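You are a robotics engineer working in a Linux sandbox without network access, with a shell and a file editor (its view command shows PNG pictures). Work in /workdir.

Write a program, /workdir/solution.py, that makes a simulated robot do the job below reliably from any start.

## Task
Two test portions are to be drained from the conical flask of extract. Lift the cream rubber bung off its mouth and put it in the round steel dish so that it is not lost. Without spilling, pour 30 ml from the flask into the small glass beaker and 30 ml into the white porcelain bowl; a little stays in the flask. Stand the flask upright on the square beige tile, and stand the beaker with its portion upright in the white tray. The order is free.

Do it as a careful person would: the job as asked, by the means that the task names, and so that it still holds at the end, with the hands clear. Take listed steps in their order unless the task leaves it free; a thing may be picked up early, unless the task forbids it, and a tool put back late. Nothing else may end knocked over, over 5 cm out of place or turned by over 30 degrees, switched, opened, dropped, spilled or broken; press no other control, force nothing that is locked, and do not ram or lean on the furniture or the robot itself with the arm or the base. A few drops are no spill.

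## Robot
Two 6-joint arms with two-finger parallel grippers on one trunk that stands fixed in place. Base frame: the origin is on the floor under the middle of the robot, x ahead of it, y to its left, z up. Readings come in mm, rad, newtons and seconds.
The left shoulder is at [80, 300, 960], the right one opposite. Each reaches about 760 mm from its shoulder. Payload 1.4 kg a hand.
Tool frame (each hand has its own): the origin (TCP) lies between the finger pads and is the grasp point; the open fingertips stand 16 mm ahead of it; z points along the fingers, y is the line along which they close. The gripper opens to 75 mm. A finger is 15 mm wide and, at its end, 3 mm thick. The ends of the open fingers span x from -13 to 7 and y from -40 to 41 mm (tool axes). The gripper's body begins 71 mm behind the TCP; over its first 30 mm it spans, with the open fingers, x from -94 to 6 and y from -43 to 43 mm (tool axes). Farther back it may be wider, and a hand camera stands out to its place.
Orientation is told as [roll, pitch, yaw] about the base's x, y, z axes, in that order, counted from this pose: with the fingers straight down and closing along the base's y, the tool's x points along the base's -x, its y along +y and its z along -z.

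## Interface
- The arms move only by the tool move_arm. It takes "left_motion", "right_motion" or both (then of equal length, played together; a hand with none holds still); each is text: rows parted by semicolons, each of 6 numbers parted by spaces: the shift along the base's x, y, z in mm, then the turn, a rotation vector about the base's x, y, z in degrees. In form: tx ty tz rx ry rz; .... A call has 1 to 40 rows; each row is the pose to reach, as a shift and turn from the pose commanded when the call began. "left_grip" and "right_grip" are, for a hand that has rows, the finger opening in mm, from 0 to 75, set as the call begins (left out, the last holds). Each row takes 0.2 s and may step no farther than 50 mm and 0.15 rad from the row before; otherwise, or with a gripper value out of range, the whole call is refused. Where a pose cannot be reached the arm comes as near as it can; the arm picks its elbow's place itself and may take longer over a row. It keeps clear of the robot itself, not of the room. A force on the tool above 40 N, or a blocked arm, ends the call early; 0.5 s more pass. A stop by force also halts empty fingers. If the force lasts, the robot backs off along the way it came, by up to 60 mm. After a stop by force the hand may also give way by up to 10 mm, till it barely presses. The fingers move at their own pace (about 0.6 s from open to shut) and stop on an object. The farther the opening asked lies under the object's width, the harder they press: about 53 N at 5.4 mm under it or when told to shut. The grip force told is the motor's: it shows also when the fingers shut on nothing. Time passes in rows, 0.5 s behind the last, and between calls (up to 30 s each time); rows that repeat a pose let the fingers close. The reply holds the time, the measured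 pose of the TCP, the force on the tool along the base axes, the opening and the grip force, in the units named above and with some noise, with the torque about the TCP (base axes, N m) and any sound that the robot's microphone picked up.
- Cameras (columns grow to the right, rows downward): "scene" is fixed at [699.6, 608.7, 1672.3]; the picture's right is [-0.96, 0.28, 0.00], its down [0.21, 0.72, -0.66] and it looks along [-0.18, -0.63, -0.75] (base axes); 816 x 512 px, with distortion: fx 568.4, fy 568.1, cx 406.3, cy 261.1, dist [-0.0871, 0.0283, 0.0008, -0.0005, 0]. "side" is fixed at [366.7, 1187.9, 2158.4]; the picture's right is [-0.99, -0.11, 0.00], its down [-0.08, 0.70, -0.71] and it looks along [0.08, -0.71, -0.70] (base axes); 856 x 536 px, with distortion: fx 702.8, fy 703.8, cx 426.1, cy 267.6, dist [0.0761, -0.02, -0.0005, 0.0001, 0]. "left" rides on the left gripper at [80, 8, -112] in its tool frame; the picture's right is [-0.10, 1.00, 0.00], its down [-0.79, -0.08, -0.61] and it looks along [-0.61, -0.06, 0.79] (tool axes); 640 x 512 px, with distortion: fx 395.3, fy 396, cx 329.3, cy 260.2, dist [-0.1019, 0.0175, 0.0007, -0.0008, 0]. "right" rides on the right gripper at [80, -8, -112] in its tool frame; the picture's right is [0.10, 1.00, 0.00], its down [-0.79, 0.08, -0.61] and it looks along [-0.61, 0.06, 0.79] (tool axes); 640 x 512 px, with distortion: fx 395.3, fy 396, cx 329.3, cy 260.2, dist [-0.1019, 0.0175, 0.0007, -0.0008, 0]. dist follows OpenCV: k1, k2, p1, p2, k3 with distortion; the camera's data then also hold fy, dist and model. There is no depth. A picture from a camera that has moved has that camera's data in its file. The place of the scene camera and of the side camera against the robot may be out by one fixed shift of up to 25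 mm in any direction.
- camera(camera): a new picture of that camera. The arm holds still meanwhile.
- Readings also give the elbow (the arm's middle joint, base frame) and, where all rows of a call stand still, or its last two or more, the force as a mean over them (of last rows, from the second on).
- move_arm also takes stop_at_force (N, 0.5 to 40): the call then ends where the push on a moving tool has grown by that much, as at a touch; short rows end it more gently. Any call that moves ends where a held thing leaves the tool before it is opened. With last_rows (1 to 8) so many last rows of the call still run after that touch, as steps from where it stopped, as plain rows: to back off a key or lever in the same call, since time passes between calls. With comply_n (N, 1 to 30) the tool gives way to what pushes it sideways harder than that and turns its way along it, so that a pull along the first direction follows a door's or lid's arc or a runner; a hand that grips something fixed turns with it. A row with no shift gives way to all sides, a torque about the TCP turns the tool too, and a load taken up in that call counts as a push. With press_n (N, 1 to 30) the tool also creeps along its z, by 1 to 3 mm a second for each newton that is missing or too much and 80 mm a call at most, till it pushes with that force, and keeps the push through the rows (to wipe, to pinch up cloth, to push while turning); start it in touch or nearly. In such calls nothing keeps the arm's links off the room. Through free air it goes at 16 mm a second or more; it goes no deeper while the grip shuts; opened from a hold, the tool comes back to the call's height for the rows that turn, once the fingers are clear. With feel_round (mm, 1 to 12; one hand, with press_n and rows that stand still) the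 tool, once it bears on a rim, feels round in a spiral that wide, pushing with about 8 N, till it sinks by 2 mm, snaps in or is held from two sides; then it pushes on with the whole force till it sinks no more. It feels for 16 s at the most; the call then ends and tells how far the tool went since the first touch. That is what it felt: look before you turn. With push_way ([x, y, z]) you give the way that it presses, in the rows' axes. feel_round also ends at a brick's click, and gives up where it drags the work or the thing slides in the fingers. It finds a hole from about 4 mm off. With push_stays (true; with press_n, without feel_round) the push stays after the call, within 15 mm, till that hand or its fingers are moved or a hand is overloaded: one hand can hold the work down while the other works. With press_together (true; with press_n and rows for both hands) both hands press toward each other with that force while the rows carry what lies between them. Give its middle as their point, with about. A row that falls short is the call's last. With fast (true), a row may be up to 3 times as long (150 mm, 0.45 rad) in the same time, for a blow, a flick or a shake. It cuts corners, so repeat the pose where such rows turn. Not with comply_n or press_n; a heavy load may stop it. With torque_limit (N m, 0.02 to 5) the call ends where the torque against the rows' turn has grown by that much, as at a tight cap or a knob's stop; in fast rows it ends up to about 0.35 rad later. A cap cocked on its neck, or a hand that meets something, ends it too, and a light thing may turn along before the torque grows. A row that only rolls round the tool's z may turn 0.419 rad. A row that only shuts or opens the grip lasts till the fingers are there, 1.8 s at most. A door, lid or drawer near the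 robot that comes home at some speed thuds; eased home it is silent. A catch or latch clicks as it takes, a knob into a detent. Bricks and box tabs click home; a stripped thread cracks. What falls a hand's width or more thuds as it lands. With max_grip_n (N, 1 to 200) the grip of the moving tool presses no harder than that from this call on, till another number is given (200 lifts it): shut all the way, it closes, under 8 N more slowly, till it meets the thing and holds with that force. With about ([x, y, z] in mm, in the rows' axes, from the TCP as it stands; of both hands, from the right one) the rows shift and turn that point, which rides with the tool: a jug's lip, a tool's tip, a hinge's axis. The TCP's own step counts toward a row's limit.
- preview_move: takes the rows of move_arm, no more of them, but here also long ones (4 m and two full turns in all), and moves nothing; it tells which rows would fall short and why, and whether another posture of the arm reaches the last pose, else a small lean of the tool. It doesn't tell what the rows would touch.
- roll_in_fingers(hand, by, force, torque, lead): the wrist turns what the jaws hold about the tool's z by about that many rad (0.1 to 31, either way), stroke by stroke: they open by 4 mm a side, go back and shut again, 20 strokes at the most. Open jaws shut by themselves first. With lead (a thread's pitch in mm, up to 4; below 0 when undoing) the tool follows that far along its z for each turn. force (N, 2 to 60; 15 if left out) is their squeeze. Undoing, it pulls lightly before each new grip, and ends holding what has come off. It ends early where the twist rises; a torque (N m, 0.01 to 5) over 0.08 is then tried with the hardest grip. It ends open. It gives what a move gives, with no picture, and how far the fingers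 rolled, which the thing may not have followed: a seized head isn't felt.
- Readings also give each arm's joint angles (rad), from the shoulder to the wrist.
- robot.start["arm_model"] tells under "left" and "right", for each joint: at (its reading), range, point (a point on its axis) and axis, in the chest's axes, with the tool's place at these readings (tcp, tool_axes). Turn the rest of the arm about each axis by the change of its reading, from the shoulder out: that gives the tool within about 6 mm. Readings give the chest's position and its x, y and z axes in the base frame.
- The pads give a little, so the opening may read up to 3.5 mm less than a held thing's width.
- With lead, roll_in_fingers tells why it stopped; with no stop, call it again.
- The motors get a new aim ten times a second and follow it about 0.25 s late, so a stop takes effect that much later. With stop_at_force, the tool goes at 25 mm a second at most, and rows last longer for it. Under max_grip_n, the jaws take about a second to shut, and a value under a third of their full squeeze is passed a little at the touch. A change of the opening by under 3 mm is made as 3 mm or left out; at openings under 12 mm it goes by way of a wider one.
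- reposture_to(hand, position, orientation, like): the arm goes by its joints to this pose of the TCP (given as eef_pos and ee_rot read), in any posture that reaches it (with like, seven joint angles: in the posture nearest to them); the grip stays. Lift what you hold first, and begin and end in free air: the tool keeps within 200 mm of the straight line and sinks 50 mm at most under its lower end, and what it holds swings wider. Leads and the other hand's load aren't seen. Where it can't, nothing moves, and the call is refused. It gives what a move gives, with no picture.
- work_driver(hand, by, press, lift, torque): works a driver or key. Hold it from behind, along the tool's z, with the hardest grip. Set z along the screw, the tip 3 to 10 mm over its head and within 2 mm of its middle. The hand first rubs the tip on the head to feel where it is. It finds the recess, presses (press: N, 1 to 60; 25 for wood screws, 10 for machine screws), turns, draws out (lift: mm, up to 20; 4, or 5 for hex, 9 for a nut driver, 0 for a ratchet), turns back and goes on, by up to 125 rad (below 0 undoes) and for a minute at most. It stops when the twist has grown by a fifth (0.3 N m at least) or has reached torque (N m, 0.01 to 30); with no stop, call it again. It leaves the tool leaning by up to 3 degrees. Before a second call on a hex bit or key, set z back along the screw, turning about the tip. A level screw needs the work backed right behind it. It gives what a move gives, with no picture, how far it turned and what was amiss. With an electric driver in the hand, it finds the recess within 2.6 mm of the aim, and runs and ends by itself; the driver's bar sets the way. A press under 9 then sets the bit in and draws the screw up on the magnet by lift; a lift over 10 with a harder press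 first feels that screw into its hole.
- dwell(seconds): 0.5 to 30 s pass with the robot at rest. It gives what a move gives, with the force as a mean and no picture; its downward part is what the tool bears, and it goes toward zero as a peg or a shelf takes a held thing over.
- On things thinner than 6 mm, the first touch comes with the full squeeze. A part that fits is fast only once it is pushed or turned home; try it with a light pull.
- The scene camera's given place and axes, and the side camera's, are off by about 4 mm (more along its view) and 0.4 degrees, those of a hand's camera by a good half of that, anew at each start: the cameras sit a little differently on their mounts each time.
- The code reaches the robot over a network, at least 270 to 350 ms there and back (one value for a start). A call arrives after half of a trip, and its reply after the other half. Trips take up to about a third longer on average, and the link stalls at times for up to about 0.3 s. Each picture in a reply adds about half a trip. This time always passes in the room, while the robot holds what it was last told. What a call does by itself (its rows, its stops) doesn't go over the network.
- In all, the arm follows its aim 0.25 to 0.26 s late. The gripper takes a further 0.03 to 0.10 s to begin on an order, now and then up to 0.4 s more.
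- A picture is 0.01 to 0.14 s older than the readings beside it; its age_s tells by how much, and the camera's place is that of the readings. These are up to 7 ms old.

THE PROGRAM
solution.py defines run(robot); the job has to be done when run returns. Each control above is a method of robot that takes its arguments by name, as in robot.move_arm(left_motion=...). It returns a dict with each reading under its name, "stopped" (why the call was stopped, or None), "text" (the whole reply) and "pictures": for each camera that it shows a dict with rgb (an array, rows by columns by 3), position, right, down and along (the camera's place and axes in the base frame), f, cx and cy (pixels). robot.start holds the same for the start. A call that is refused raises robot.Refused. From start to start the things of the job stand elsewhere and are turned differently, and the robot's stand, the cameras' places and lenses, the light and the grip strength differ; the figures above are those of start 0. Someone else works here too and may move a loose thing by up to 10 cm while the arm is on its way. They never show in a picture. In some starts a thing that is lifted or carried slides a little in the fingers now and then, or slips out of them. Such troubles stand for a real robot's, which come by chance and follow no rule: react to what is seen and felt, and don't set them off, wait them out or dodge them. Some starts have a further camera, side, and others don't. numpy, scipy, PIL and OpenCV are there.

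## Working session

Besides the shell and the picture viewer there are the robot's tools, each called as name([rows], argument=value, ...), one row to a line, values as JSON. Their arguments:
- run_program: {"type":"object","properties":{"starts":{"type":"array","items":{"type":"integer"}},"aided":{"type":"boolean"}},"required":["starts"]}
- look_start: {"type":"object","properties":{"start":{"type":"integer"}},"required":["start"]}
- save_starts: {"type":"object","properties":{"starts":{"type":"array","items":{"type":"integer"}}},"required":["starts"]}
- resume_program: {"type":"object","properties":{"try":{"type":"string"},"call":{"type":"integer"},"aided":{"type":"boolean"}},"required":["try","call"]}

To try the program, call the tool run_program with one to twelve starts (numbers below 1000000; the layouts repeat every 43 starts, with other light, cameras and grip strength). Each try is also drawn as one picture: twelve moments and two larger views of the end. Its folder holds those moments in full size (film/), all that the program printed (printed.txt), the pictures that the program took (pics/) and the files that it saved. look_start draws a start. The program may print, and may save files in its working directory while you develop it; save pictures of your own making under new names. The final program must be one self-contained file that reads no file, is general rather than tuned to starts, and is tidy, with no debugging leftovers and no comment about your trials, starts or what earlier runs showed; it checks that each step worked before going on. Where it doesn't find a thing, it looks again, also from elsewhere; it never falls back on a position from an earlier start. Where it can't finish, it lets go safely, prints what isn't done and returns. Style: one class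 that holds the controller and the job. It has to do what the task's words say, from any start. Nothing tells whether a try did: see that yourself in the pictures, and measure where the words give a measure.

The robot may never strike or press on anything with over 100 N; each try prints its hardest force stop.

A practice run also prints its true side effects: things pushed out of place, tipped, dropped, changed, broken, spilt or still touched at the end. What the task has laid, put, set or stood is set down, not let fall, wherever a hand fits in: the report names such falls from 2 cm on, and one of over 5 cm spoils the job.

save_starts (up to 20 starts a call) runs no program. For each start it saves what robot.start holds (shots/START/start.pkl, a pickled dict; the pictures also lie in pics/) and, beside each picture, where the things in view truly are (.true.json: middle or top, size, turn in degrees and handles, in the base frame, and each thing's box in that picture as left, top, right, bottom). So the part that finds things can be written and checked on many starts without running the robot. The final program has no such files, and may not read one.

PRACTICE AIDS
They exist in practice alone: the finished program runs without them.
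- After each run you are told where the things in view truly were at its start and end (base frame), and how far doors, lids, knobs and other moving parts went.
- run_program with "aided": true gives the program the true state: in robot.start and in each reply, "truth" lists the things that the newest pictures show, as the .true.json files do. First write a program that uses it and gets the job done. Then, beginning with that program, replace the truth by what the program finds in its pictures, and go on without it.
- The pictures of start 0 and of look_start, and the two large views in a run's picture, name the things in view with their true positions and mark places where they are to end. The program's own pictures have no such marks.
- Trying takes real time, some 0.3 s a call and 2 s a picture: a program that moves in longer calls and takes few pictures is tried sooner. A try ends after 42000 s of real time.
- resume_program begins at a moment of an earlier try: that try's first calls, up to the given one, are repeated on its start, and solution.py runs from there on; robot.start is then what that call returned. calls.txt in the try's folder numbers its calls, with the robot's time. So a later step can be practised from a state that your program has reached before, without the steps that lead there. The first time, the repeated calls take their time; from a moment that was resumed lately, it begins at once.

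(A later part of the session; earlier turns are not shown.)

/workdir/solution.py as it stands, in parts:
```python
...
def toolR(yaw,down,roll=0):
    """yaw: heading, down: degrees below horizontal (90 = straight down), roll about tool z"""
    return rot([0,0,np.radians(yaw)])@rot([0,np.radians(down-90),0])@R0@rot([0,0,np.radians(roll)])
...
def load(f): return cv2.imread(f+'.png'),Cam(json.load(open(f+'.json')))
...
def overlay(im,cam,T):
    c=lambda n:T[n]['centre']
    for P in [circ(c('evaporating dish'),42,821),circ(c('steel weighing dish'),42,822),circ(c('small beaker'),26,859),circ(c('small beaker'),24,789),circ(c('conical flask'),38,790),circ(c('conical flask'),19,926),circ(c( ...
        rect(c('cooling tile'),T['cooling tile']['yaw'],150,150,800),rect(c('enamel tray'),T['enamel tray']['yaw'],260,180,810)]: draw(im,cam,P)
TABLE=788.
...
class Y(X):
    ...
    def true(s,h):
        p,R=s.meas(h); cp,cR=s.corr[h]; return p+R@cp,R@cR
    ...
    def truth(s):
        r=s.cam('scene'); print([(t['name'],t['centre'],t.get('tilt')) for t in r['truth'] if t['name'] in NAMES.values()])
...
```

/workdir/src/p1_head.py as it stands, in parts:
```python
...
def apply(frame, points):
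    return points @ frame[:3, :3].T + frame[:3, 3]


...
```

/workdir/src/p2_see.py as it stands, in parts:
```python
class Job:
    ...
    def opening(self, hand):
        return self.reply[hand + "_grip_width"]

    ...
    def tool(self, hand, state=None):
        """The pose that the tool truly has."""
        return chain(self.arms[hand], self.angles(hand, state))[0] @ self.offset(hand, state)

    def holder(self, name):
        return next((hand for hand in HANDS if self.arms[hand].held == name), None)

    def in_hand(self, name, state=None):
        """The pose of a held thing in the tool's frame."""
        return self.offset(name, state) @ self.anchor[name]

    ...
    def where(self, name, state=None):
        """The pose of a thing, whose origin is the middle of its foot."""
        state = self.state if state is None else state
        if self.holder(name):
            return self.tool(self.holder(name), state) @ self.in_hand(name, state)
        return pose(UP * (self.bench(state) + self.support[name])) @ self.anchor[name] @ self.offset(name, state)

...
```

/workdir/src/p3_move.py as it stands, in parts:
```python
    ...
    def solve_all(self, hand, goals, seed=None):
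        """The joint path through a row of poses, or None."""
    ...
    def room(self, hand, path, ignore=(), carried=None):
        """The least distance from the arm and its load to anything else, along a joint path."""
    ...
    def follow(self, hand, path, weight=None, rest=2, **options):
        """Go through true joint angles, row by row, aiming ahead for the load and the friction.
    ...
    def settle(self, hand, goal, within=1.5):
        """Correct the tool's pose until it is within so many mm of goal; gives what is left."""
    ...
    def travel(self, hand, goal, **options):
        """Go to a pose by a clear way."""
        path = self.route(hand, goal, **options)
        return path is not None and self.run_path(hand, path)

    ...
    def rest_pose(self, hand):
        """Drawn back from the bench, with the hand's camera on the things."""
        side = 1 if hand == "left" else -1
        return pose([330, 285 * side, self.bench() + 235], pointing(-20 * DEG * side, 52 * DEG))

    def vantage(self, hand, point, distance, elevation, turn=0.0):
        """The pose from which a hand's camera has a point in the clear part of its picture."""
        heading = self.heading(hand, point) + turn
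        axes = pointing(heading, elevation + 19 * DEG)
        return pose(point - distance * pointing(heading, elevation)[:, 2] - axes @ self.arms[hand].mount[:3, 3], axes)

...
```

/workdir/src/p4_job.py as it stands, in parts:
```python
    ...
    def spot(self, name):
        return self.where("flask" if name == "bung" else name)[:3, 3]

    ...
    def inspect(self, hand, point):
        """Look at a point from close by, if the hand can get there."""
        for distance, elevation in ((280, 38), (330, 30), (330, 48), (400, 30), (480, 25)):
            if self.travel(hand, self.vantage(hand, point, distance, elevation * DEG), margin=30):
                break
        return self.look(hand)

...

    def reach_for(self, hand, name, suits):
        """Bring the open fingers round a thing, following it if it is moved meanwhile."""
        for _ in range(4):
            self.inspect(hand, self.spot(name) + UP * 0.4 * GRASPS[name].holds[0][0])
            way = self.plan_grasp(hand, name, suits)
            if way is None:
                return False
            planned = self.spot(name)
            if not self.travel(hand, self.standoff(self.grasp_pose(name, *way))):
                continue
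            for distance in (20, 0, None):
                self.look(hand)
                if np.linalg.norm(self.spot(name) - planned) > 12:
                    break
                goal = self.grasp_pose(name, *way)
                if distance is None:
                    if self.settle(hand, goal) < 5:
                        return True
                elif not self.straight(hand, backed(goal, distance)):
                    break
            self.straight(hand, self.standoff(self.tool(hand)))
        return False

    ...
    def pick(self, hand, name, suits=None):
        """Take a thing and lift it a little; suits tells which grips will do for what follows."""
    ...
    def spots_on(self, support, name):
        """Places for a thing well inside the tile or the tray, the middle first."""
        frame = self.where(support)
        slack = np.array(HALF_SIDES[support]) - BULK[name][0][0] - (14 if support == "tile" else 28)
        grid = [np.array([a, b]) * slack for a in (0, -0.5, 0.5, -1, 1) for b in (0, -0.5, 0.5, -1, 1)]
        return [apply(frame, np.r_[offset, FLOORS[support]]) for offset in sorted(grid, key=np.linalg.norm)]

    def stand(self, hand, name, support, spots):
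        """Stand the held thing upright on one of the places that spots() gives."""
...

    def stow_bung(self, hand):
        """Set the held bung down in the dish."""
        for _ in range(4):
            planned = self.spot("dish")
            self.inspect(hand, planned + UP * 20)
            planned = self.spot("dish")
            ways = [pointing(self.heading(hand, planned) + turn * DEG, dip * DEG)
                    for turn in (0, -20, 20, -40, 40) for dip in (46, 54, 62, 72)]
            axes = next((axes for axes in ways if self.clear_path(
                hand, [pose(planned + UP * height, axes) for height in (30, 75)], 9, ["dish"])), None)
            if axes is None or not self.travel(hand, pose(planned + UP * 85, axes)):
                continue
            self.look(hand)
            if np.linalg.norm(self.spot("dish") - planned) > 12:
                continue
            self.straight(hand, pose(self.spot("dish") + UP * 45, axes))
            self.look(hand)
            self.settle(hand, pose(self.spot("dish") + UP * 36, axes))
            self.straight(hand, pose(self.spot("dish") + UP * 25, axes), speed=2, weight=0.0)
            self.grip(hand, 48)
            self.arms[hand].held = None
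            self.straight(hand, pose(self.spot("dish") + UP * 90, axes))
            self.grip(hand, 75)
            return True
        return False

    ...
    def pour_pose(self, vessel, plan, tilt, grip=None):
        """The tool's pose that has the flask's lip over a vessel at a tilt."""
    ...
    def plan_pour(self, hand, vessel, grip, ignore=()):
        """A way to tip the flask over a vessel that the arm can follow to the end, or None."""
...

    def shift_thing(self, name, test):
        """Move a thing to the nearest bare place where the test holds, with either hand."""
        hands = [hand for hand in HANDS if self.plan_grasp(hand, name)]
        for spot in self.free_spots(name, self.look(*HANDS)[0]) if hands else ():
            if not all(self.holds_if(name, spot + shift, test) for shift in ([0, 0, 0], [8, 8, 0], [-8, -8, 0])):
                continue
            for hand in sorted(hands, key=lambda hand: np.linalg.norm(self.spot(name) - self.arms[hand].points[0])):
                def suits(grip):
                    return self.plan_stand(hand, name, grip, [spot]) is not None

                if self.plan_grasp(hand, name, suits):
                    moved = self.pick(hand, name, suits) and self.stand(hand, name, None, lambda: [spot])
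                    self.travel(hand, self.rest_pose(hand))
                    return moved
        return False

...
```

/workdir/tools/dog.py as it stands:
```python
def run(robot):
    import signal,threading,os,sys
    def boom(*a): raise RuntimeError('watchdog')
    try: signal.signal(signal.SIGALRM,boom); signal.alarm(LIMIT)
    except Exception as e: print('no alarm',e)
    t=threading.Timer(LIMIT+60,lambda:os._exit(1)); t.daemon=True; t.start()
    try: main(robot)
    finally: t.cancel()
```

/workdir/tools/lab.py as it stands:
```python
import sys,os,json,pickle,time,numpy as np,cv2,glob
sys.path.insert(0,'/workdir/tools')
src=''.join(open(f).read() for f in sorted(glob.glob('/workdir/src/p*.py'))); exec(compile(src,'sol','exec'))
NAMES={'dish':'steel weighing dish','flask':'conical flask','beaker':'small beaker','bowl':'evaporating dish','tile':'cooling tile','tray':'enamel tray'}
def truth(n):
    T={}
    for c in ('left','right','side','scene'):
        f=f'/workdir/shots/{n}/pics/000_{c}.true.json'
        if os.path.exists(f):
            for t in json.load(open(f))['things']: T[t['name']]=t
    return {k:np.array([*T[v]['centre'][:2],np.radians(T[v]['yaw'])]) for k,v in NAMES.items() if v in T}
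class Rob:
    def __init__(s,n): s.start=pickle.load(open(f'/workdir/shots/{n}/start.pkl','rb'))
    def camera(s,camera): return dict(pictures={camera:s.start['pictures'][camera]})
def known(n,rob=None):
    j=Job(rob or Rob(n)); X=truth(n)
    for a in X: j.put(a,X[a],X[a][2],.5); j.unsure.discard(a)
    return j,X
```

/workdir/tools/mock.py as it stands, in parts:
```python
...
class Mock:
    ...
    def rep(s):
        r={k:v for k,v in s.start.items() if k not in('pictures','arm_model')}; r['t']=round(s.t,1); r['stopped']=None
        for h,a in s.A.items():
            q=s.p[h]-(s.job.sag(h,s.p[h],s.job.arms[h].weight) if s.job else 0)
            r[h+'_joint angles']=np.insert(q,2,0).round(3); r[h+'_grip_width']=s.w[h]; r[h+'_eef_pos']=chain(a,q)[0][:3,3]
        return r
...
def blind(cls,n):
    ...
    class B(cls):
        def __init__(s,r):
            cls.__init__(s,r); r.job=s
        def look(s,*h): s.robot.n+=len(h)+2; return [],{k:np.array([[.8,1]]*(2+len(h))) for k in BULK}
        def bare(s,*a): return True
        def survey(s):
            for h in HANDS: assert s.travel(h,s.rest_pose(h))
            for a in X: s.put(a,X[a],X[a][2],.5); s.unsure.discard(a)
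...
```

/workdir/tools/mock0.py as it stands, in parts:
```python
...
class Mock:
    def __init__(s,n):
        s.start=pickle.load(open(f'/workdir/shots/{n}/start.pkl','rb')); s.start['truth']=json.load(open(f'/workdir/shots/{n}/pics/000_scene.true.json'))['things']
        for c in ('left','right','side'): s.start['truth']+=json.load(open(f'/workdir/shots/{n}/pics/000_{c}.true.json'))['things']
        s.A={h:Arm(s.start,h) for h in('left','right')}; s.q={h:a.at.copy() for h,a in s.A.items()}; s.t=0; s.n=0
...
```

```bash
cd /workdir; cat > tools/dev.py <<'E'


# ======================= development harness
import json,pickle,time,copy,traceback,os
NAMES={'dish':'steel weighing dish','flask':'conical flask','beaker':'small beaker','bowl':'evaporating dish','tile':'cooling tile','tray':'enamel tray','bung':'rubber bung'}
class Rec:
    def __init__(s,robot):
        s.r=robot; s.start=robot.start; s.Refused=getattr(robot,'Refused',Exception); s.calls=[]; s.npic=0; s.truth={}; s.t=0; s.note(s.start)
    def note(s,r):
        for t in r.get('truth') or []: s.truth[t['name']]=t
        s.t=r.get('t',s.t)
    def __getattr__(s,name):
        f=getattr(s.r,name)
        def g(**k):
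            if len(s.calls)>1500: raise SystemExit('too many calls')
            r=f(**k); s.note(r); s.npic+=name=='camera'
            s.calls.append((name,k,{a:({c:{x:y for x,y in p.items() if x!='rgb'} for c,p in b.items()} if a=='pictures' else b) for a,b in r.items()},time.time())); return r
        return g
def layout(robot):
    T={t['name']:t for t in robot.start.get('truth') or []}
    for n in range(40):
        for t in json.load(open(f'/workdir/shots/{n}/pics/000_scene.true.json'))['things']:
            if t['name']=='conical flask' and 'conical flask' in T and np.linalg.norm(np.subtract(t['centre'],T[t['name']]['centre']))<2: return n
class Dev(Job):
    def __init__(s,robot):
        Job.__init__(s,robot); s.snaps=[]; s.logf=open('log.txt','w'); s.t0=time.time(); s.depth=0; s.tag=''
    def log(s,*a):
        print('%4d %6.1f #%d p%d'%(time.time()-s.t0,s.robot.t,len(s.robot.calls),s.robot.npic),' '*s.depth,*a,file=s.logf,flush=True)
    def take_view(s,camera):
        v=Job.take_view(s,camera)
        s.snaps.append(dict(k=s.robot.npic,call=len(s.robot.calls),camera=camera,tag=s.tag,t=s.robot.t,truth=copy.deepcopy(s.robot.truth),
            job=copy.deepcopy({k:x for k,x in s.__dict__.items() if k not in('robot','snaps','logf','reply','random')}),reply={k:x for k,x in s.reply.items() if k!='pictures'}))
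        return v
    def errors(s):
        out=''
        for n in s.anchor:
            t=s.robot.truth.get(NAMES[n])
            if t:
                F=s.where(n); c=apply(F,UP*BULK[n][-1][1]/2); out+=' %s%s'%(n[:2]+n[-1],(c-t['centre']).round().astype(int).tolist())
                if s.holder(n): out+=' tilt %.1f/%s'%(np.degrees(np.arccos(F[2,2])),t.get('tilt'))
        return out.replace(', ',',')
    def look(s,*h):
        r=Job.look(s,*h); s.log('look',h,s.errors(),'|',' '.join('%s %.2f'%(n[:2]+n[-1],x[:,0].sum()/(x[:,1].sum()+.15)) for n,x in r[1].items())); return r
    def send(s,hand,aims,**o):
        r=Job.send(s,hand,aims,**o)
        if not r: s.log('SHORT',s.reply['stopped'],[k for k in s.reply if 'reach' in k])
        return r
    def save(s): pickle.dump(dict(snaps=s.snaps,calls=s.robot.calls),open('rec.pkl','wb'))
def traced(cls,names):
    for nm in names:
        def mk(nm,f):
            def g(s,*a,**k):
                s.depth+=1
                try: r=f(s,*a,**k)
                finally: s.depth-=1
                x=''
                if a and isinstance(a[0],str) and a[0] in HANDS:
                    T=s.tool(a[0]); x='%s dip %.0f w %.1f'%(T[:3,3].round().astype(int).tolist(),-np.degrees(np.arcsin(T[2,2])),s.opening(a[0]))
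                    if len(a)>1 and np.shape(a[1])==(4,4): e=gap(a[1],T); x+=' err %s %.1f'%(e[:3].round(1).tolist(),np.degrees(np.linalg.norm(e[3:])))
                s.log(nm,*[y for y in a if isinstance(y,str)],'->',round(float(r),1) if isinstance(r,(float,np.floating)) else r if isinstance(r,(bool,np.bool_,type(None))) else '.',x); return r
            return g
        if hasattr(cls,nm): setattr(cls,nm,mk(nm,getattr(cls,nm)))
traced(Dev,['travel','straight','settle','reach_for','grip','pick','stand','stow_bung','tip','arrange','shift_thing','survey','pour'])
def main(robot):
    job=(WRAP(Dev) if 'WRAP' in globals() else Dev)(Rec(robot))
    try: script(job)
    except Exception: job.log(traceback.format_exc()); print(traceback.format_exc()[-600:])
    finally: job.log('end'); job.save()
E
cat > tools/x_pour1.py <<'E'
VAR={0:((60,),None,200,'beaker'),18:((50,),None,200,'bowl'),20:((70,),None,200,'beaker'),34:((60,),(97,5,22),200,'beaker'),9:((-55,-68,60),None,200,'bowl'),24:((60,),None,22,'bowl')}
def script(j):
    global POUR_SIDES
    n=layout(j.robot); sides,hold,force,first=VAR.get(n,VAR[0]); POUR_SIDES=sides+(50,70); GRASPS['flask'].force=force
    if hold: GRASPS['flask'].holds=(hold,)+GRASPS['flask'].holds
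    j.log('layout',n); j.survey(); j.look()
    assert j.pick('right','bung') and j.stow_bung('right'); j.look('right')
    assert j.pick('right','flask',j.pours_with)
    for v,tilts in zip((first,'bowl' if first=='beaker' else 'beaker'),(np.arange(85,91.6,1),np.arange(90.5,98.6,1))):
        p=j.plan_pour('right',v,j.in_hand('flask')); j.log('plan',v,p)
        assert j.travel('right',j.pour_pose(v,p,0))
        c=j.spot(v)+UP*15; path=j.solve_all('right',[j.pour_pose(v,p,t*DEG) for t in (0,30,60,85,100)])
        for dist,el,turn in ((300,50 if v=='bowl' else 32,0),(340,45 if v=='bowl' else 30,0),(400,40,0)):
            if j.travel('left',j.vantage('left',c,dist,el*DEG,turn*DEG),margin=25) and j.room('right',path,list(BULK)+['bench'])>20: break
        j.look(*HANDS); j.tag='empty '+v
        assert j.tip('right',v,p,0,68*DEG,18); j.look(*HANDS)
        last=(tilts[0]-4)*DEG; assert j.tip('right',v,p,68*DEG,last,10); j.look(*HANDS); j.settle('right',j.pour_pose(v,p,last))
        for t in tilts*DEG:
            j.follow('right',j.solve_all('right',[j.pour_pose(v,p,x) for x in np.linspace(last,t,3)[1:]]),rest=0); last=t; j.tag='pour %s %.1f'%(v,t/DEG)
            for cam in HANDS: j.take_view(cam)
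            j.log(j.tag,j.errors(),(gap(j.pour_pose(v,p,t),j.tool('right'))[:3]).round(1))
        j.tag='end '+v
        for cam in HANDS: j.take_view(cam)
        j.tip('right',v,p,last,70*DEG,14); j.tag='back '+v
        for cam in HANDS: j.take_view(cam)
        j.tip('right',v,p,70*DEG,0,20); j.tag='up '+v; j.look(*HANDS); j.travel('left',j.rest_pose('left')); j.tag=''
    assert j.stand('right','flask','tile',lambda:j.spots_on('tile','flask'))
    j.tag='rest'
    j.inspect('right',j.spot('flask')+UP*15); j.inspect('right',j.spot('bowl')); j.travel('right',j.rest_pose('right'))
    for v,el in (('bowl',60),('bowl',35),('beaker',22),('beaker',50)):
        j.travel('left',j.vantage('left',j.spot(v)+UP*15,240,el*DEG)); j.look('left')
    j.tag=''
    assert j.pick('left','beaker',j.fits_tray) and j.stand('left','beaker','tray',lambda:j.spots_on('tray','beaker'))
    j.inspect('left',j.spot('beaker')+UP*15); j.travel('left',j.rest_pose('left'))
E
cat > tools/mk.sh <<'E'
cd /workdir; (cat src/p*.py tools/dev.py $1; echo "LIMIT=$2"; cat tools/dog.py) > solution.py
E
cat > tools/mockrun.py <<'E'
from mock import *
import mock
for n in map(int,sys.argv[1:]):
    g={}; exec(compile(open('/workdir/solution.py').read(),'solution.py','exec'),g); g['WRAP']=lambda c:blind(c,n); os.makedirs('/tmp/mock',exist_ok=True); os.chdir('/tmp/mock')
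    r=Mock(n); t=time.time(); g['main'](r); print('MOCK',n,'sim %d pics %d calls %d real %d'%(r.t,r.n,r.calls,time.time()-t))
E
sed -i 's/cls.__init__(s,r); r.job=s/cls.__init__(s,r); m=getattr(r,"r",r); m.job=s; s._m=None/; s/def look(s,\*h): s.robot.n+=len(h)+2;/def look(s,*h): getattr(s.robot,"r",s.robot).n+=len(h)+2;/' tools/mock.py
bash tools/mk.sh tools/x_pour1.py 3600; cd tools;  export OMP_NUM_THREADS=1 OPENBLAS_NUM_THREADS=1; timeout 500 python mockrun.py 0 18 20 34 9 24; grep -n "False\|plan" /tmp/mock/log.txt | head
```

```text
MOCK 0 sim 273 pics 166 calls 90 real 3
MOCK 18 sim 261 pics 166 calls 85 real 4
MOCK 20 sim 272 pics 166 calls 88 real 3
MOCK 34 sim 271 pics 166 calls 89 real 3
MOCK 9 sim 267 pics 166 calls 88 real 3
MOCK 24 sim 276 pics 166 calls 90 real 3
5:   0    8.9 #3 p0    travel right -> False [330, -285, 1023] dip 52 w 75.0 err [295.3, 307.2, -51.0] 10.3
25:   0   54.1 #19 p0    travel right -> False [482, -178, 879] dip 46 w 75.0 err [143.2, 200.5, 74.5] 17.0
35:   0   74.4 #26 p0  plan bowl namespace(heading=np.float64(2.2961460549876382), side=1.0471975511965976, height=22)
53:   1  129.4 #60 p18  plan beaker namespace(heading=np.float64(2.0138196732104117), side=1.0471975511965976, height=22)
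83:   2  221.5 #111 p40  travel left -> False [330, 285, 1023] dip 52 w 75.0 err [141.1, -313.0, -106.8] 32.1
```

```bash
cd /workdir; sed -i 's/,9:((-55/,15:((-55/' tools/x_pour1.py; bash tools/mk.sh tools/x_pour1.py 3600; cd tools;  export OMP_NUM_THREADS=1 OPENBLAS_NUM_THREADS=1; timeout 500 python mockrun.py 15; grep -n "plan" /tmp/mock/log.txt | head
```

```text
MOCK 15 sim 257 pics 166 calls 83 real 4
35:   0   74.4 #26 p0  plan bowl namespace(heading=np.float64(-0.34018078868220014), side=-0.9599310885968813, height=22)
53:   1  123.2 #58 p18  plan beaker namespace(heading=np.float64(-0.5749171648014701), side=-0.9599310885968813, height=22)
```

run_program(starts=[0,18,20,34,15,24], aided=true)

```text
start 0: the program ran to its end; ended at 145 s after 88 calls; force stops 0; side effects: flask tipped; flask is still touched; picture: runs/010_start0/film.png
truly, at the start (base frame, mm): rubber bung middle [719.0, -63.0, 939.0], turned -20.0 degrees; steel weighing dish middle [492.0, -269.0, 805.0], turned 89.0 degrees; conical flask middle [720.0, -63.0, 857.0], turned -20.0 degrees; small beaker middle [580.0, 75.0, 824.0], turned -83.0 degrees; evaporating dish middle [509.0, -52.0, 805.0], turned -70.0 degrees; cooling tile middle [693.0, -253.0, 794.0], turned -158.0 degrees; enamel tray middle [714.0, 233.0, 799.0], turned -174.0 degrees; moisture analyser power switch middle [676.0, 390.0, 833.0], turned to -0.0 degrees (shut 0.0, open 24.0); moisture analyser stop key middle [697.0, 395.0, 865.0], slid to -0.0 (shut 0.0, open 3.0); moisture analyser start key middle [720.0, 395.0, 865.0], slid to -0.0 (shut 0.0, open 3.0); weighing left drawer middle [625.0, 327.0, 576.0], slid to 0.0 (shut 0.0, open 360.0)
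truly, at the end (base frame, mm): rubber bung middle [484.0, -270.0, 805.0], turned -40.0 degrees; steel weighing dish middle [493.0, -269.0, 805.0], turned 89.0 degrees; conical flask middle [589.0, 3.0, 958.0], turned -1.0 degrees; small beaker middle [580.0, 75.0, 824.0], turned -83.0 degrees; evaporating dish middle [509.0, -52.0, 805.0], turned -70.0 degrees; cooling tile middle [693.0, -253.0, 794.0], turned -158.0 degrees; enamel tray middle [714.0, 233.0, 799.0], turned -174.0 degrees; moisture analyser power switch middle [676.0, 390.0, 833.0], turned to -0.0 degrees (shut 0.0, open 24.0); moisture analyser stop key middle [697.0, 395.0, 865.0], slid to -0.0 (shut 0.0, open 3.0); moisture analyser start key middle [720.0, 395.0, 865.0], slid to -0.0 (shut 0.0, open 3.0); weighing right drawer middle [625.0, -68.0, 576.0], slid to 0.0 (shut 0.0, open 360.0)
truly, parts that move: moisture analyser power switch turns from 0 (shut) to 24 (open) degrees: -0 at the start, -0 to -0 on the way, -0 at the end; moisture analyser stop key slides from 0 (shut) to 3 (open) mm: -0 at the start, -0 to -0 on the way, -0 at the end; moisture analyser start key slides from 0 (shut) to 3 (open) mm: -0 at the start, -0 to -0 on the way, -0 at the end; weighing left drawer slides from 0 (shut) to 360 (open) mm: 0 at the start, 0 to 0 on the way, 0 at the end; weighing right drawer slides from 0 (shut) to 360 (open) mm: 0 at the start, 0 to 0 on the way, 0 at the end
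Traceback (most recent call last):
  File "solution.py", line 1280, in main
    try: script(job)
         ~~~~~~^^^^^
  File "solution.py", line 1298, in script
    assert j.tip('right',v,p,0,68*DEG,18); j.look(*HANDS)
           ~~~~~^^^^^^^^^^^^^^^^^^^^^^^^^
AssertionError

start 18: the program ran to its end; ended at 128 s after 83 calls; force stops 0; side effects: flask tipped; flask is still touched; picture: runs/010_start18/film.png
truly, at the start (base frame, mm): rubber bung middle [676.0, 32.0, 939.0], turned -30.0 degrees; steel weighing dish middle [503.0, -188.0, 805.0], turned -99.0 degrees; conical flask middle [677.0, 31.0, 857.0], turned -30.0 degrees; small beaker middle [555.0, 165.0, 824.0], turned -180.0 degrees; evaporating dish middle [531.0, 29.0, 805.0], turned -20.0 degrees; cooling tile middle [711.0, -129.0, 794.0], turned -79.0 degrees; enamel tray middle [728.0, 240.0, 799.0], turned -87.0 degrees; moisture analyser power switch middle [676.0, 440.0, 833.0], turned to -0.0 degrees (shut 0.0, open 24.0); moisture analyser stop key middle [697.0, 445.0, 865.0], slid to -0.0 (shut 0.0, open 3.0); moisture analyser start key middle [720.0, 445.0, 865.0], slid to -0.0 (shut 0.0, open 3.0); weighing left drawer middle [625.0, 377.0, 576.0], slid to 0.0 (shut 0.0, open 360.0)
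truly, at the end (base frame, mm): rubber bung middle [494.0, -192.0, 805.0], turned -41.0 degrees; steel weighing dish middle [504.0, -189.0, 805.0], turned -101.0 degrees; conical flask middle [527.0, -49.0, 921.0], turned -17.0 degrees; small beaker middle [555.0, 165.0, 824.0], turned -180.0 degrees; evaporating dish middle [531.0, 29.0, 805.0], turned -20.0 degrees; cooling tile middle [711.0, -129.0, 794.0], turned -79.0 degrees; enamel tray middle [728.0, 240.0, 799.0], turned -87.0 degrees; weighing right drawer middle [625.0, -18.0, 576.0], slid to 0.0 (shut 0.0, open 360.0)
truly, parts that move: moisture analyser power switch turns from 0 (shut) to 24 (open) degrees: -0 at the start, -0 to -0 on the way, -0 at the end; moisture analyser stop key slides from 0 (shut) to 3 (open) mm: -0 at the start, -0 to -0 on the way, -0 at the end; moisture analyser start key slides from 0 (shut) to 3 (open) mm: -0 at the start, -0 to -0 on the way, -0 at the end; weighing left drawer slides from 0 (shut) to 360 (open) mm: 0 at the start, 0 to 0 on the way, 0 at the end; weighing right drawer slides from 0 (shut) to 360 (open) mm: 0 at the start, 0 to 0 on the way, 0 at the end
Traceback (most recent call last):
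  File "solution.py", line 1280, in main
    try: script(job)
         ~~~~~~^^^^^
  File "solution.py", line 1298, in script
    assert j.tip('right',v,p,0,68*DEG,18); j.look(*HANDS)
           ~~~~~^^^^^^^^^^^^^^^^^^^^^^^^^
AssertionError

start 20: the program ran to its end; ended at 139 s after 84 calls; force stops 0; side effects: flask tipped; flask is still touched; picture: runs/010_start20/film.png
truly, at the start (base frame, mm): rubber bung middle [715.0, -6.0, 939.0], turned -82.0 degrees; steel weighing dish middle [506.0, -185.0, 805.0], turned -150.0 degrees; conical flask middle [715.0, -7.0, 857.0], turned -81.0 degrees; small beaker middle [601.0, 56.0, 824.0], turned -129.0 degrees; evaporating dish middle [485.0, -27.0, 805.0], turned -90.0 degrees; cooling tile middle [683.0, -168.0, 794.0], turned -152.0 degrees; enamel tray middle [596.0, 235.0, 799.0], turned -178.0 degrees; moisture analyser power switch middle [676.0, 390.0, 833.0], turned to -0.0 degrees (shut 0.0, open 24.0); moisture analyser stop key middle [697.0, 395.0, 865.0], slid to -0.0 (shut 0.0, open 3.0); moisture analyser start key middle [720.0, 395.0, 865.0], slid to -0.0 (shut 0.0, open 3.0); weighing left drawer middle [625.0, 327.0, 576.0], slid to 0.0 (shut 0.0, open 360.0); field soil clod middle [581.0, 700.0, 801.0], turned 10.0 degrees; weighing right drawer middle [625.0, -68.0, 576.0], slid to 0.0 (shut 0.0, open 360.0); moisture tin middle [580.0, 700.0, 802.0], turned -90.0 degrees
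truly, at the end (base frame, mm): rubber bung middle [496.0, -187.0, 805.0], turned -77.0 degrees; steel weighing dish middle [501.0, -186.0, 805.0], turned -146.0 degrees; conical flask middle [621.0, -12.0, 973.0], turned -75.0 degrees; small beaker middle [601.0, 56.0, 824.0], turned -129.0 degrees; evaporating dish middle [485.0, -27.0, 805.0], turned -90.0 degrees; cooling tile middle [683.0, -168.0, 794.0], turned -152.0 degrees; enamel tray middle [596.0, 235.0, 799.0], turned -178.0 degrees; moisture analyser power switch middle [676.0, 390.0, 833.0], turned to -0.0 degrees (shut 0.0, open 24.0); moisture analyser stop key middle [697.0, 395.0, 865.0], slid to -0.0 (shut 0.0, open 3.0); moisture analyser start key middle [720.0, 395.0, 865.0], slid to -0.0 (shut 0.0, open 3.0); weighing right drawer middle [625.0, -68.0, 576.0], slid to 0.0 (shut 0.0, open 360.0)
truly, parts that move: moisture analyser power switch turns from 0 (shut) to 24 (open) degrees: -0 at the start, -0 to -0 on the way, -0 at the end; moisture analyser stop key slides from 0 (shut) to 3 (open) mm: -0 at the start, -0 to -0 on the way, -0 at the end; moisture analyser start key slides from 0 (shut) to 3 (open) mm: -0 at the start, -0 to -0 on the way, -0 at the end; weighing left drawer slides from 0 (shut) to 360 (open) mm: 0 at the start, 0 to 0 on the way, 0 at the end; weighing right drawer slides from 0 (shut) to 360 (open) mm: 0 at the start, 0 to 0 on the way, 0 at the end
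Traceback (most recent call last):
  File "solution.py", line 1280, in main
    try: script(job)
         ~~~~~~^^^^^
  File "solution.py", line 1298, in script
    assert j.tip('right',v,p,0,68*DEG,18); j.look(*HANDS)
           ~~~~~^^^^^^^^^^^^^^^^^^^^^^^^^
AssertionError

start 34: the program ran to its end; ended at 140 s after 87 calls; force stops 0; side effects: flask tipped; flask is still touched; picture: runs/010_start34/film.png
truly, at the start (base frame, mm): rubber bung middle [707.0, 55.0, 939.0], turned 137.0 degrees; steel weighing dish middle [486.0, -158.0, 805.0], turned 0.0 degrees; conical flask middle [706.0, 56.0, 857.0], turned 137.0 degrees; small beaker middle [514.0, 124.0, 824.0], turned 117.0 degrees; evaporating dish middle [489.0, -25.0, 805.0], turned -64.0 degrees; cooling tile middle [626.0, -184.0, 794.0], turned -177.0 degrees; enamel tray middle [556.0, 338.0, 799.0], turned -80.0 degrees; moisture analyser power switch middle [676.0, 440.0, 833.0], turned to -0.0 degrees (shut 0.0, open 24.0); moisture analyser stop key middle [697.0, 445.0, 865.0], slid to -0.0 (shut 0.0, open 3.0); moisture analyser start key middle [720.0, 445.0, 865.0], slid to -0.0 (shut 0.0, open 3.0); weighing left drawer middle [625.0, 377.0, 576.0], slid to 0.0 (shut 0.0, open 360.0)
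truly, at the end (base frame, mm): rubber bung middle [475.0, -164.0, 805.0], turned 124.0 degrees; steel weighing dish middle [486.0, -160.0, 805.0], turned 2.0 degrees; conical flask middle [531.0, 50.0, 956.0], turned 164.0 degrees; small beaker middle [514.0, 124.0, 824.0], turned 117.0 degrees; evaporating dish middle [489.0, -25.0, 805.0], turned -64.0 degrees; cooling tile middle [626.0, -184.0, 794.0], turned -177.0 degrees; enamel tray middle [556.0, 338.0, 799.0], turned -80.0 degrees; moisture analyser power switch middle [676.0, 440.0, 833.0], turned to -0.0 degrees (shut 0.0, open 24.0); moisture analyser stop key middle [697.0, 445.0, 865.0], slid to -0.0 (shut 0.0, open 3.0); weighing right drawer middle [625.0, -18.0, 576.0], slid to 0.0 (shut 0.0, open 360.0); moisture analyser start key middle [720.0, 445.0, 865.0], slid to -0.0 (shut 0.0, open 3.0)
truly, parts that move: moisture analyser power switch turns from 0 (shut) to 24 (open) degrees: -0 at the start, -0 to -0 on the way, -0 at the end; moisture analyser stop key slides from 0 (shut) to 3 (open) mm: -0 at the start, -0 to -0 on the way, -0 at the end; moisture analyser start key slides from 0 (shut) to 3 (open) mm: -0 at the start, -0 to -0 on the way, -0 at the end; weighing left drawer slides from 0 (shut) to 360 (open) mm: 0 at the start, 0 to 0 on the way, 0 at the end; weighing right drawer slides from 0 (shut) to 360 (open) mm: 0 at the start, 0 to 0 on the way, 0 at the end
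Traceback (most recent call last):
  File "solution.py", line 1280, in main
    try: script(job)
         ~~~~~~^^^^^
  File "solution.py", line 1298, in script
    assert j.tip('right',v,p,0,68*DEG,18); j.look(*HANDS)
           ~~~~~^^^^^^^^^^^^^^^^^^^^^^^^^
AssertionError

start 15: the program ran to its end; ended at 402 s after 284 calls; force stops 0; side effects: spilled 5 ml or g; something was spilt; picture: runs/010_start15/film.png
truly, at the start (base frame, mm): rubber bung middle [690.0, 70.0, 939.0], turned -40.0 degrees; steel weighing dish middle [481.0, -187.0, 805.0], turned 154.0 degrees; conical flask middle [691.0, 69.0, 857.0], turned -40.0 degrees; small beaker middle [540.0, 133.0, 824.0], turned 97.0 degrees; evaporating dish middle [496.0, 11.0, 805.0], turned -68.0 degrees; cooling tile middle [668.0, -137.0, 794.0], turned -142.0 degrees; enamel tray middle [650.0, 270.0, 799.0], turned 0.0 degrees; moisture analyser power switch middle [676.0, 440.0, 833.0], turned to -0.0 degrees (shut 0.0, open 24.0); moisture analyser stop key middle [697.0, 445.0, 865.0], slid to -0.0 (shut 0.0, open 3.0); moisture analyser start key middle [720.0, 445.0, 865.0], slid to -0.0 (shut 0.0, open 3.0); weighing left drawer middle [625.0, 377.0, 576.0], slid to 0.0 (shut 0.0, open 360.0)
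truly, at the end (base frame, mm): rubber bung middle [471.0, -191.0, 808.0], turned -54.0 degrees; steel weighing dish middle [480.0, -188.0, 805.0], turned 154.0 degrees; conical flask middle [668.0, -140.0, 869.0], turned -84.0 degrees; small beaker middle [654.0, 276.0, 828.0], turned 114.0 degrees; evaporating dish middle [496.0, 11.0, 805.0], turned -68.0 degrees; cooling tile middle [668.0, -137.0, 794.0], turned -142.0 degrees; enamel tray middle [650.0, 270.0, 799.0], turned 0.0 degrees; moisture analyser power switch middle [676.0, 440.0, 833.0], turned to -0.0 degrees (shut 0.0, open 24.0); moisture analyser stop key middle [697.0, 445.0, 865.0], slid to -0.0 (shut 0.0, open 3.0); moisture analyser start key middle [720.0, 445.0, 865.0], slid to -0.0 (shut 0.0, open 3.0)
truly, parts that move: moisture analyser power switch turns from 0 (shut) to 24 (open) degrees: -0 at the start, -0 to -0 on the way, -0 at the end; moisture analyser stop key slides from 0 (shut) to 3 (open) mm: -0 at the start, -0 to -0 on the way, -0 at the end; moisture analyser start key slides from 0 (shut) to 3 (open) mm: -0 at the start, -0 to -0 on the way, -0 at the end; weighing left drawer slides from 0 (shut) to 360 (open) mm: 0 at the start, 0 to 0 on the way, 0 at the end; weighing right drawer slides from 0 (shut) to 360 (open) mm: 0 at the start, 0 to 0 on the way, 0 at the end; moisture analyser lid turns from 0 (shut) to 85 (open) degrees: -0 at the start, -0 to -0 on the way, -0 at the end

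start 24: the program ran to its end; ended at 260 s after 169 calls; force stops 0; side effects: flask tipped; flask is still touched; picture: runs/010_start24/film.png
truly, at the start (base frame, mm): rubber bung middle [709.0, 61.0, 939.0], turned -95.0 degrees; steel weighing dish middle [482.0, -178.0, 805.0], turned 149.0 degrees; conical flask middle [709.0, 60.0, 857.0], turned -95.0 degrees; small beaker middle [595.0, 80.0, 824.0], turned -107.0 degrees; evaporating dish middle [493.0, -34.0, 805.0], turned 142.0 degrees; cooling tile middle [715.0, -195.0, 794.0], turned 13.0 degrees; enamel tray middle [650.0, 220.0, 799.0], turned 0.0 degrees; moisture analyser power switch middle [676.0, 390.0, 833.0], turned to -0.0 degrees (shut 0.0, open 24.0); moisture analyser stop key middle [697.0, 395.0, 865.0], slid to -0.0 (shut 0.0, open 3.0); moisture analyser start key middle [720.0, 395.0, 865.0], slid to -0.0 (shut 0.0, open 3.0); weighing left drawer middle [625.0, 327.0, 576.0], slid to 0.0 (shut 0.0, open 360.0); weighing right drawer middle [625.0, -68.0, 576.0], slid to 0.0 (shut 0.0, open 360.0)
truly, at the end (base frame, mm): rubber bung middle [475.0, -184.0, 805.0], turned -111.0 degrees; steel weighing dish middle [483.0, -179.0, 805.0], turned 149.0 degrees; conical flask middle [630.0, -3.0, 939.0], turned -102.0 degrees; small beaker middle [595.0, 80.0, 824.0], turned -107.0 degrees; evaporating dish middle [493.0, -34.0, 805.0], turned 142.0 degrees; cooling tile middle [715.0, -195.0, 794.0], turned 13.0 degrees; enamel tray middle [650.0, 220.0, 799.0], turned 0.0 degrees; moisture analyser stop key middle [697.0, 395.0, 865.0], slid to -0.0 (shut 0.0, open 3.0); moisture analyser power switch middle [676.0, 390.0, 833.0], turned to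 -0.0 degrees (shut 0.0, open 24.0); moisture analyser start key middle [720.0, 395.0, 865.0], slid to -0.0 (shut 0.0, open 3.0); weighing right drawer middle [625.0, -68.0, 576.0], slid to 0.0 (shut 0.0, open 360.0); field soil clod middle [1001.0, 150.0, 797.0], turned 0.0 degrees
truly, parts that move: moisture analyser power switch turns from 0 (shut) to 24 (open) degrees: -0 at the start, -0 to -0 on the way, -0 at the end; moisture analyser stop key slides from 0 (shut) to 3 (open) mm: -0 at the start, -0 to -0 on the way, -0 at the end; moisture analyser start key slides from 0 (shut) to 3 (open) mm: -0 at the start, -0 to -0 on the way, -0 at the end; weighing left drawer slides from 0 (shut) to 360 (open) mm: 0 at the start, 0 to 0 on the way, 0 at the end; weighing right drawer slides from 0 (shut) to 360 (open) mm: 0 at the start, 0 to 0 on the way, 0 at the end; moisture analyser lid turns from 0 (shut) to 85 (open) degrees: -0 at the start, -0 to -0 on the way, -0 at the end
Traceback (most recent call last):
  File "solution.py", line 1280, in main
    try: script(job)
         ~~~~~~^^^^^
  File "solution.py", line 1299, in script
    last=(tilts[0]-4)*DEG; assert j.tip('right',v,p,68*DEG,last,10); j.look(*HANDS); j.settle('right',j.pour_pose(v,p,last))
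                                  ~~~~~^^^^^^^^^^^^^^^^^^^^^^^^^^^^
AssertionError
```

```bash
cd /workdir; cut -c1-230 runs/010_start0/log.txt | head -70; for n in 18 20 34 24; do grep -h "SHORT" runs/010_start$n/log.txt | cut -c1-300; done
```

```text
   0    0.0 #0 p0  layout 0
   4    3.6 #1 p0   travel left -> True [330, 285, 1023] dip 52 w 75.1 err [0.4, -0.1, -0.2] 0.2
   8    7.3 #2 p0   travel right -> True [329, -284, 1024] dip 52 w 75.1 err [1.1, -0.7, -0.6] 0.4
  26    7.3 #6 p4  survey -> None 
  37    7.3 #8 p6  look ()  try[-3,-4,2] tie[-2,-3,1] bol[-2,-2,1] flk[-3,-3,1] ber[-2,-3,2] dih[-1,-3,1] | try 0.86 tie 0.81 bol 0.93 flk 0.72 ber 0.78 dih 0.46
  39   18.9 #9 p6   grip right -> 75.1 [327, -286, 1022] dip 53 w 75.1
  39   18.9 #9 p6    travel right -> False [327, -286, 1022] dip 53 w 75.1 err [304.7, 199.0, -50.5] 5.8
  45   23.4 #10 p6    travel right -> True [576, -108, 982] dip 49 w 75.1 err [0.1, 1.2, 0.4] 0.2
  49   23.4 #13 p9    look ('right',)  try[-4,-5,1] tie[-3,-4,1] bol[-3,-3,1] flk[-4,-4,1] ber[-3,-4,1] dih[-3,-4,1] | try 0.79 tie 0.72 bol 0.93 flk 0.82 ber 0.72 dih 0.52
  54   28.5 #14 p9    travel right -> True [659, -85, 980] dip 24 w 75.1 err [1.4, -1.5, 0.3] 0.5
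  59   28.5 #17 p12    look ('right',)  try[-6,-5,1] tie[-7,-4,1] bol[-6,-4,1] flk[-7,-4,1] ber[-5,-5,2] dih[-6,-4,1] | try 0.81 tie 0.70 bol 0.93 flk 0.66 ber 0.77 dih 0.39
  63   33.7 #18 p12    straight right -> True [694, -75, 952] dip 24 w 75.1 err [-0.4, 0.8, -0.5] 0.2
  68   33.7 #21 p15    look ('right',)  try[-6,-5,2] tie[-7,-4,1] bol[-5,-3,1] flk[-7,-4,1] ber[-5,-4,2] dih[-6,-4,1] | try 0.81 tie 0.58 bol 0.93 flk 0.61 ber 0.78 dih 0.40
  72   38.3 #22 p15    straight right -> True [711, -67, 944] dip 24 w 75.1 err [0.3, -0.6, -1.2] 0.3
  76   38.3 #25 p18    look ('right',)  try[-7,-6,2] tie[-7,-4,1] bol[-6,-4,1] flk[-7,-4,1] ber[-6,-5,2] dih[-5,-4,1] | try 0.81 tie 0.62 bol 0.93 flk 0.45 ber 0.78 dih 0.43
  84   45.4 #28 p18    settle right -> 4.5 [709, -69, 939] dip 25 w 75.1 err [1.5, 0.8, 4.2] 0.8
  84   45.4 #28 p18   reach_for right bung -> True [709, -69, 939] dip 25 w 75.1
  92   50.5 #29 p18   grip right -> 32.9 [710, -67, 942] dip 24 w 32.9
 103   55.7 #31 p18   straight right -> True [704, -71, 982] dip 25 w 32.9 err [-1.0, 1.9, 2.7] 0.4
 109   55.7 #34 p21   look ('right',)  try[-7,-6,2] tie[-8,-4,1] bol[-6,-3,1] flk[-8,-3,2] ber[-6,-5,2] dih[-6,-3,2] | try 0.81 tie 0.77 bol 0.93 flk 0.72 ber 0.77 dih 0.41
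 109   55.7 #34 p21  pick right bung -> True [704, -72, 984] dip 25 w 32.9
 120   63.1 #35 p21   travel right -> True [397, -271, 930] dip 57 w 32.9 err [1.5, 1.8, 0.0] 0.4
 126   63.1 #38 p24   look ('right',)  try[-7,-5,2] tie[-7,-3,2] bol[-6,-3,2] flk[-8,-3,2] ber[-6,-4,2] dih[-6,-3,2] | try 0.78 tie 0.76 bol 0.95 flk 0.68 ber 0.73 dih 0.52
 132   68.0 #39 p24   travel right -> True [486, -271, 874] dip 46 w 32.9 err [0.3, -0.7, 0.8] 0.2
 138   68.0 #42 p27   look ('right',)  try[-7,-5,2] tie[-7,-3,1] bol[-6,-3,1] flk[-8,-3,2] ber[-6,-4,2] dih[-6,-3,1] | try 0.80 tie 0.80 bol 0.93 flk 0.63 ber 0.77 dih 0.52
 145   73.2 #43 p27   straight right -> True [484, -272, 831] dip 47 w 32.9 err [2.5, 0.3, 3.6] 0.7
 151   73.2 #46 p30   look ('right',)  try[-7,-5,2] tie[-7,-3,1] bol[-6,-3,1] flk[-8,-3,2] ber[-6,-4,2] dih[-5,-2,1] | try 0.80 tie 0.73 bol 0.93 flk 0.65 ber 0.77 dih 0.35
 163   80.7 #49 p30   settle right -> 2.6 [487, -274, 825] dip 46 w 32.9 err [0.0, 2.5, 0.7] 0.5
 169   83.9 #50 p30   straight right -> True [487, -271, 815] dip 46 w 32.9 err [0.1, 0.3, -1.0] 0.3
 172   85.6 #51 p30   grip right -> 48.1 [487, -270, 815] dip 46 w 48.1
 177   89.0 #52 p30   straight right -> True [487, -273, 878] dip 46 w 48.1 err [0.1, 1.5, 1.2] 0.2
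 179   90.9 #53 p30   grip right -> 75.1 [487, -272, 879] dip 46 w 75.1
 179   90.9 #53 p30  stow_bung right -> True [487, -272, 879] dip 46 w 75.1
 184   90.9 #56 p33  look ('right',)  try[-8,-5,2] tie[-7,-3,1] bol[-6,-3,1] flk[-8,-3,2] ber[-6,-4,2] dih[-6,-2,1] | try 0.81 tie 0.85 bol 0.93 flk 0.67 ber 0.77 dih 0.50
 187   94.5 #57 p33   grip right -> 75.1 [486, -272, 879] dip 46 w 75.1
 187   94.5 #57 p33    travel right -> False [486, -272, 879] dip 46 w 75.1 err [140.7, 183.8, 73.5] 19.3
 192   98.0 #58 p33    travel right -> True [571, -110, 963] dip 49 w 75.1 err [0.1, 2.3, 1.1] 0.5
 198   98.0 #61 p36    look ('right',)  try[-8,-5,2] tie[-8,-3,2] bol[-7,-3,1] flk[-9,-3,2] ber[-7,-4,2] dih[-7,-2,2] | try 0.79 tie 0.83 bol 0.93 flk 0.76 ber 0.69 dih 0.50
 203  103.4 #62 p36    travel right -> True [650, -86, 928] dip 18 w 75.1 err [1.2, -1.9, -0.9] 0.3
 208  103.4 #65 p39    look ('right',)  try[-8,-5,2] tie[-8,-3,2] bol[-7,-3,1] flk[-9,-3,2] ber[-7,-4,2] dih[-8,-2,2] | try 0.81 tie 0.77 bol 0.93 flk 0.58 ber 0.77 dih 0.41
 214  108.7 #66 p39    straight right -> True [690, -76, 904] dip 18 w 75.1 err [-1.1, 1.6, -1.2] 0.4
 219  108.7 #69 p42    look ('right',)  try[-8,-5,2] tie[-9,-3,2] bol[-7,-3,1] flk[-9,-3,2] ber[-7,-4,2] dih[-7,-2,2] | try 0.80 tie 0.72 bol 0.93 flk 0.67 ber 0.78 dih 0.60
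 223  113.2 #70 p42    straight right -> True [706, -68, 897] dip 18 w 75.1 err [0.7, -0.6, -0.4] 0.0
 228  113.2 #73 p45    look ('right',)  try[-8,-5,2] tie[-9,-3,2] bol[-6,-3,1] flk[-9,-2,2] ber[-7,-4,2] dih[-7,-2,2] | try 0.81 tie 0.66 bol 0.93 flk 0.63 ber 0.77 dih 0.60
 231  117.0 #74 p45    settle right -> 1.1 [708, -68, 897] dip 18 w 75.1 err [-0.7, 0.2, -0.8] 0.1
 231  117.0 #74 p45   reach_for right flask -> True [708, -68, 897] dip 18 w 75.1
 235  119.2 #75 p45   grip right -> 38.9 [707, -67, 897] dip 18 w 38.9
 246  124.3 #77 p45   straight right -> True [699, -69, 928] dip 19 w 38.9 err [1.3, -0.3, 11.5] 1.1
 251  124.3 #80 p48   look ('right',)  try[-8,-5,2] tie[-10,-3,2] bol[-6,-3,1] flk[-10,-2,2] tilt 1.4/1 ber[-7,-4,2] dih[-7,-2,2] | flk 0.59 try 0.79 tie 0.67 bol 0.93 ber 0.78 dih 0.48
 251  124.3 #80 p48  pick right flask -> True [698, -70, 926] dip 19 w 38.9
 251  124.3 #80 p48  plan beaker namespace(heading=np.float64(1.6734760079200404), side=1.0471975511965976, height=22)
 261  131.0 #81 p48  travel right -> True [574, 42, 1022] dip 18 w 38.9 err [-1.0, -0.4, -0.1] 0.2
 261  131.0 #81 p48  travel left -> False [323, 280, 1019] dip 54 w 75.1 err [135.9, -169.3, -92.7] 4.4
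 269  134.8 #82 p48  travel left -> True [424, 127, 940] dip 49 w 75.1 err [0.1, -0.7, 1.8] 0.5
 273  137.3 #83 p48  travel left -> True [405, 133, 1004] dip 59 w 75.1 err [0.5, 1.2, 2.8] 0.3
 281  137.3 #87 p52  look ('left', 'right')  try[-9,-4,2] tie[-9,-3,1] bol[-7,-3,1] flk[-9,-3,2] tilt 0.4/0 ber[-8,-4,2] dih[-8,-2,1] | flk 0.72 try 0.80 tie 0.90 bol 0.83 ber 0.81 dih 0.31
 290  144.5 #88 p52   SHORT None ['right hand out of reach, approached as far as the arm can']
 290  144.5 #88 p52  tip right beaker -> False [572, 24, 986] dip 34 w 38.5
 290  144.5 #88 p52  Traceback (most recent call last):
  File "solution.py", line 1280, in main
    try: script(job)
         ~~~~~~^^^^^
  File "solution.py", line 1298, in script
    assert j.tip('right',v,p,0,68*DEG,18); j.look(*HANDS)
           ~~~~~^^^^^^^^^^^^^^^^^^^^^^^^^
AssertionError

 290  144.5 #88 p52  end
 258  128.1 #83 p52   SHORT None ['right hand out of reach, approached as far as the arm can']
 278  139.3 #84 p52   SHORT None ['right hand out of reach, approached as far as the arm can']
 291  140.1 #87 p52   SHORT None ['right hand out of reach, approached as far as the arm can']
 530  260.3 #169 p102   SHORT None ['right hand out of reach, approached as far as the arm can']
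```

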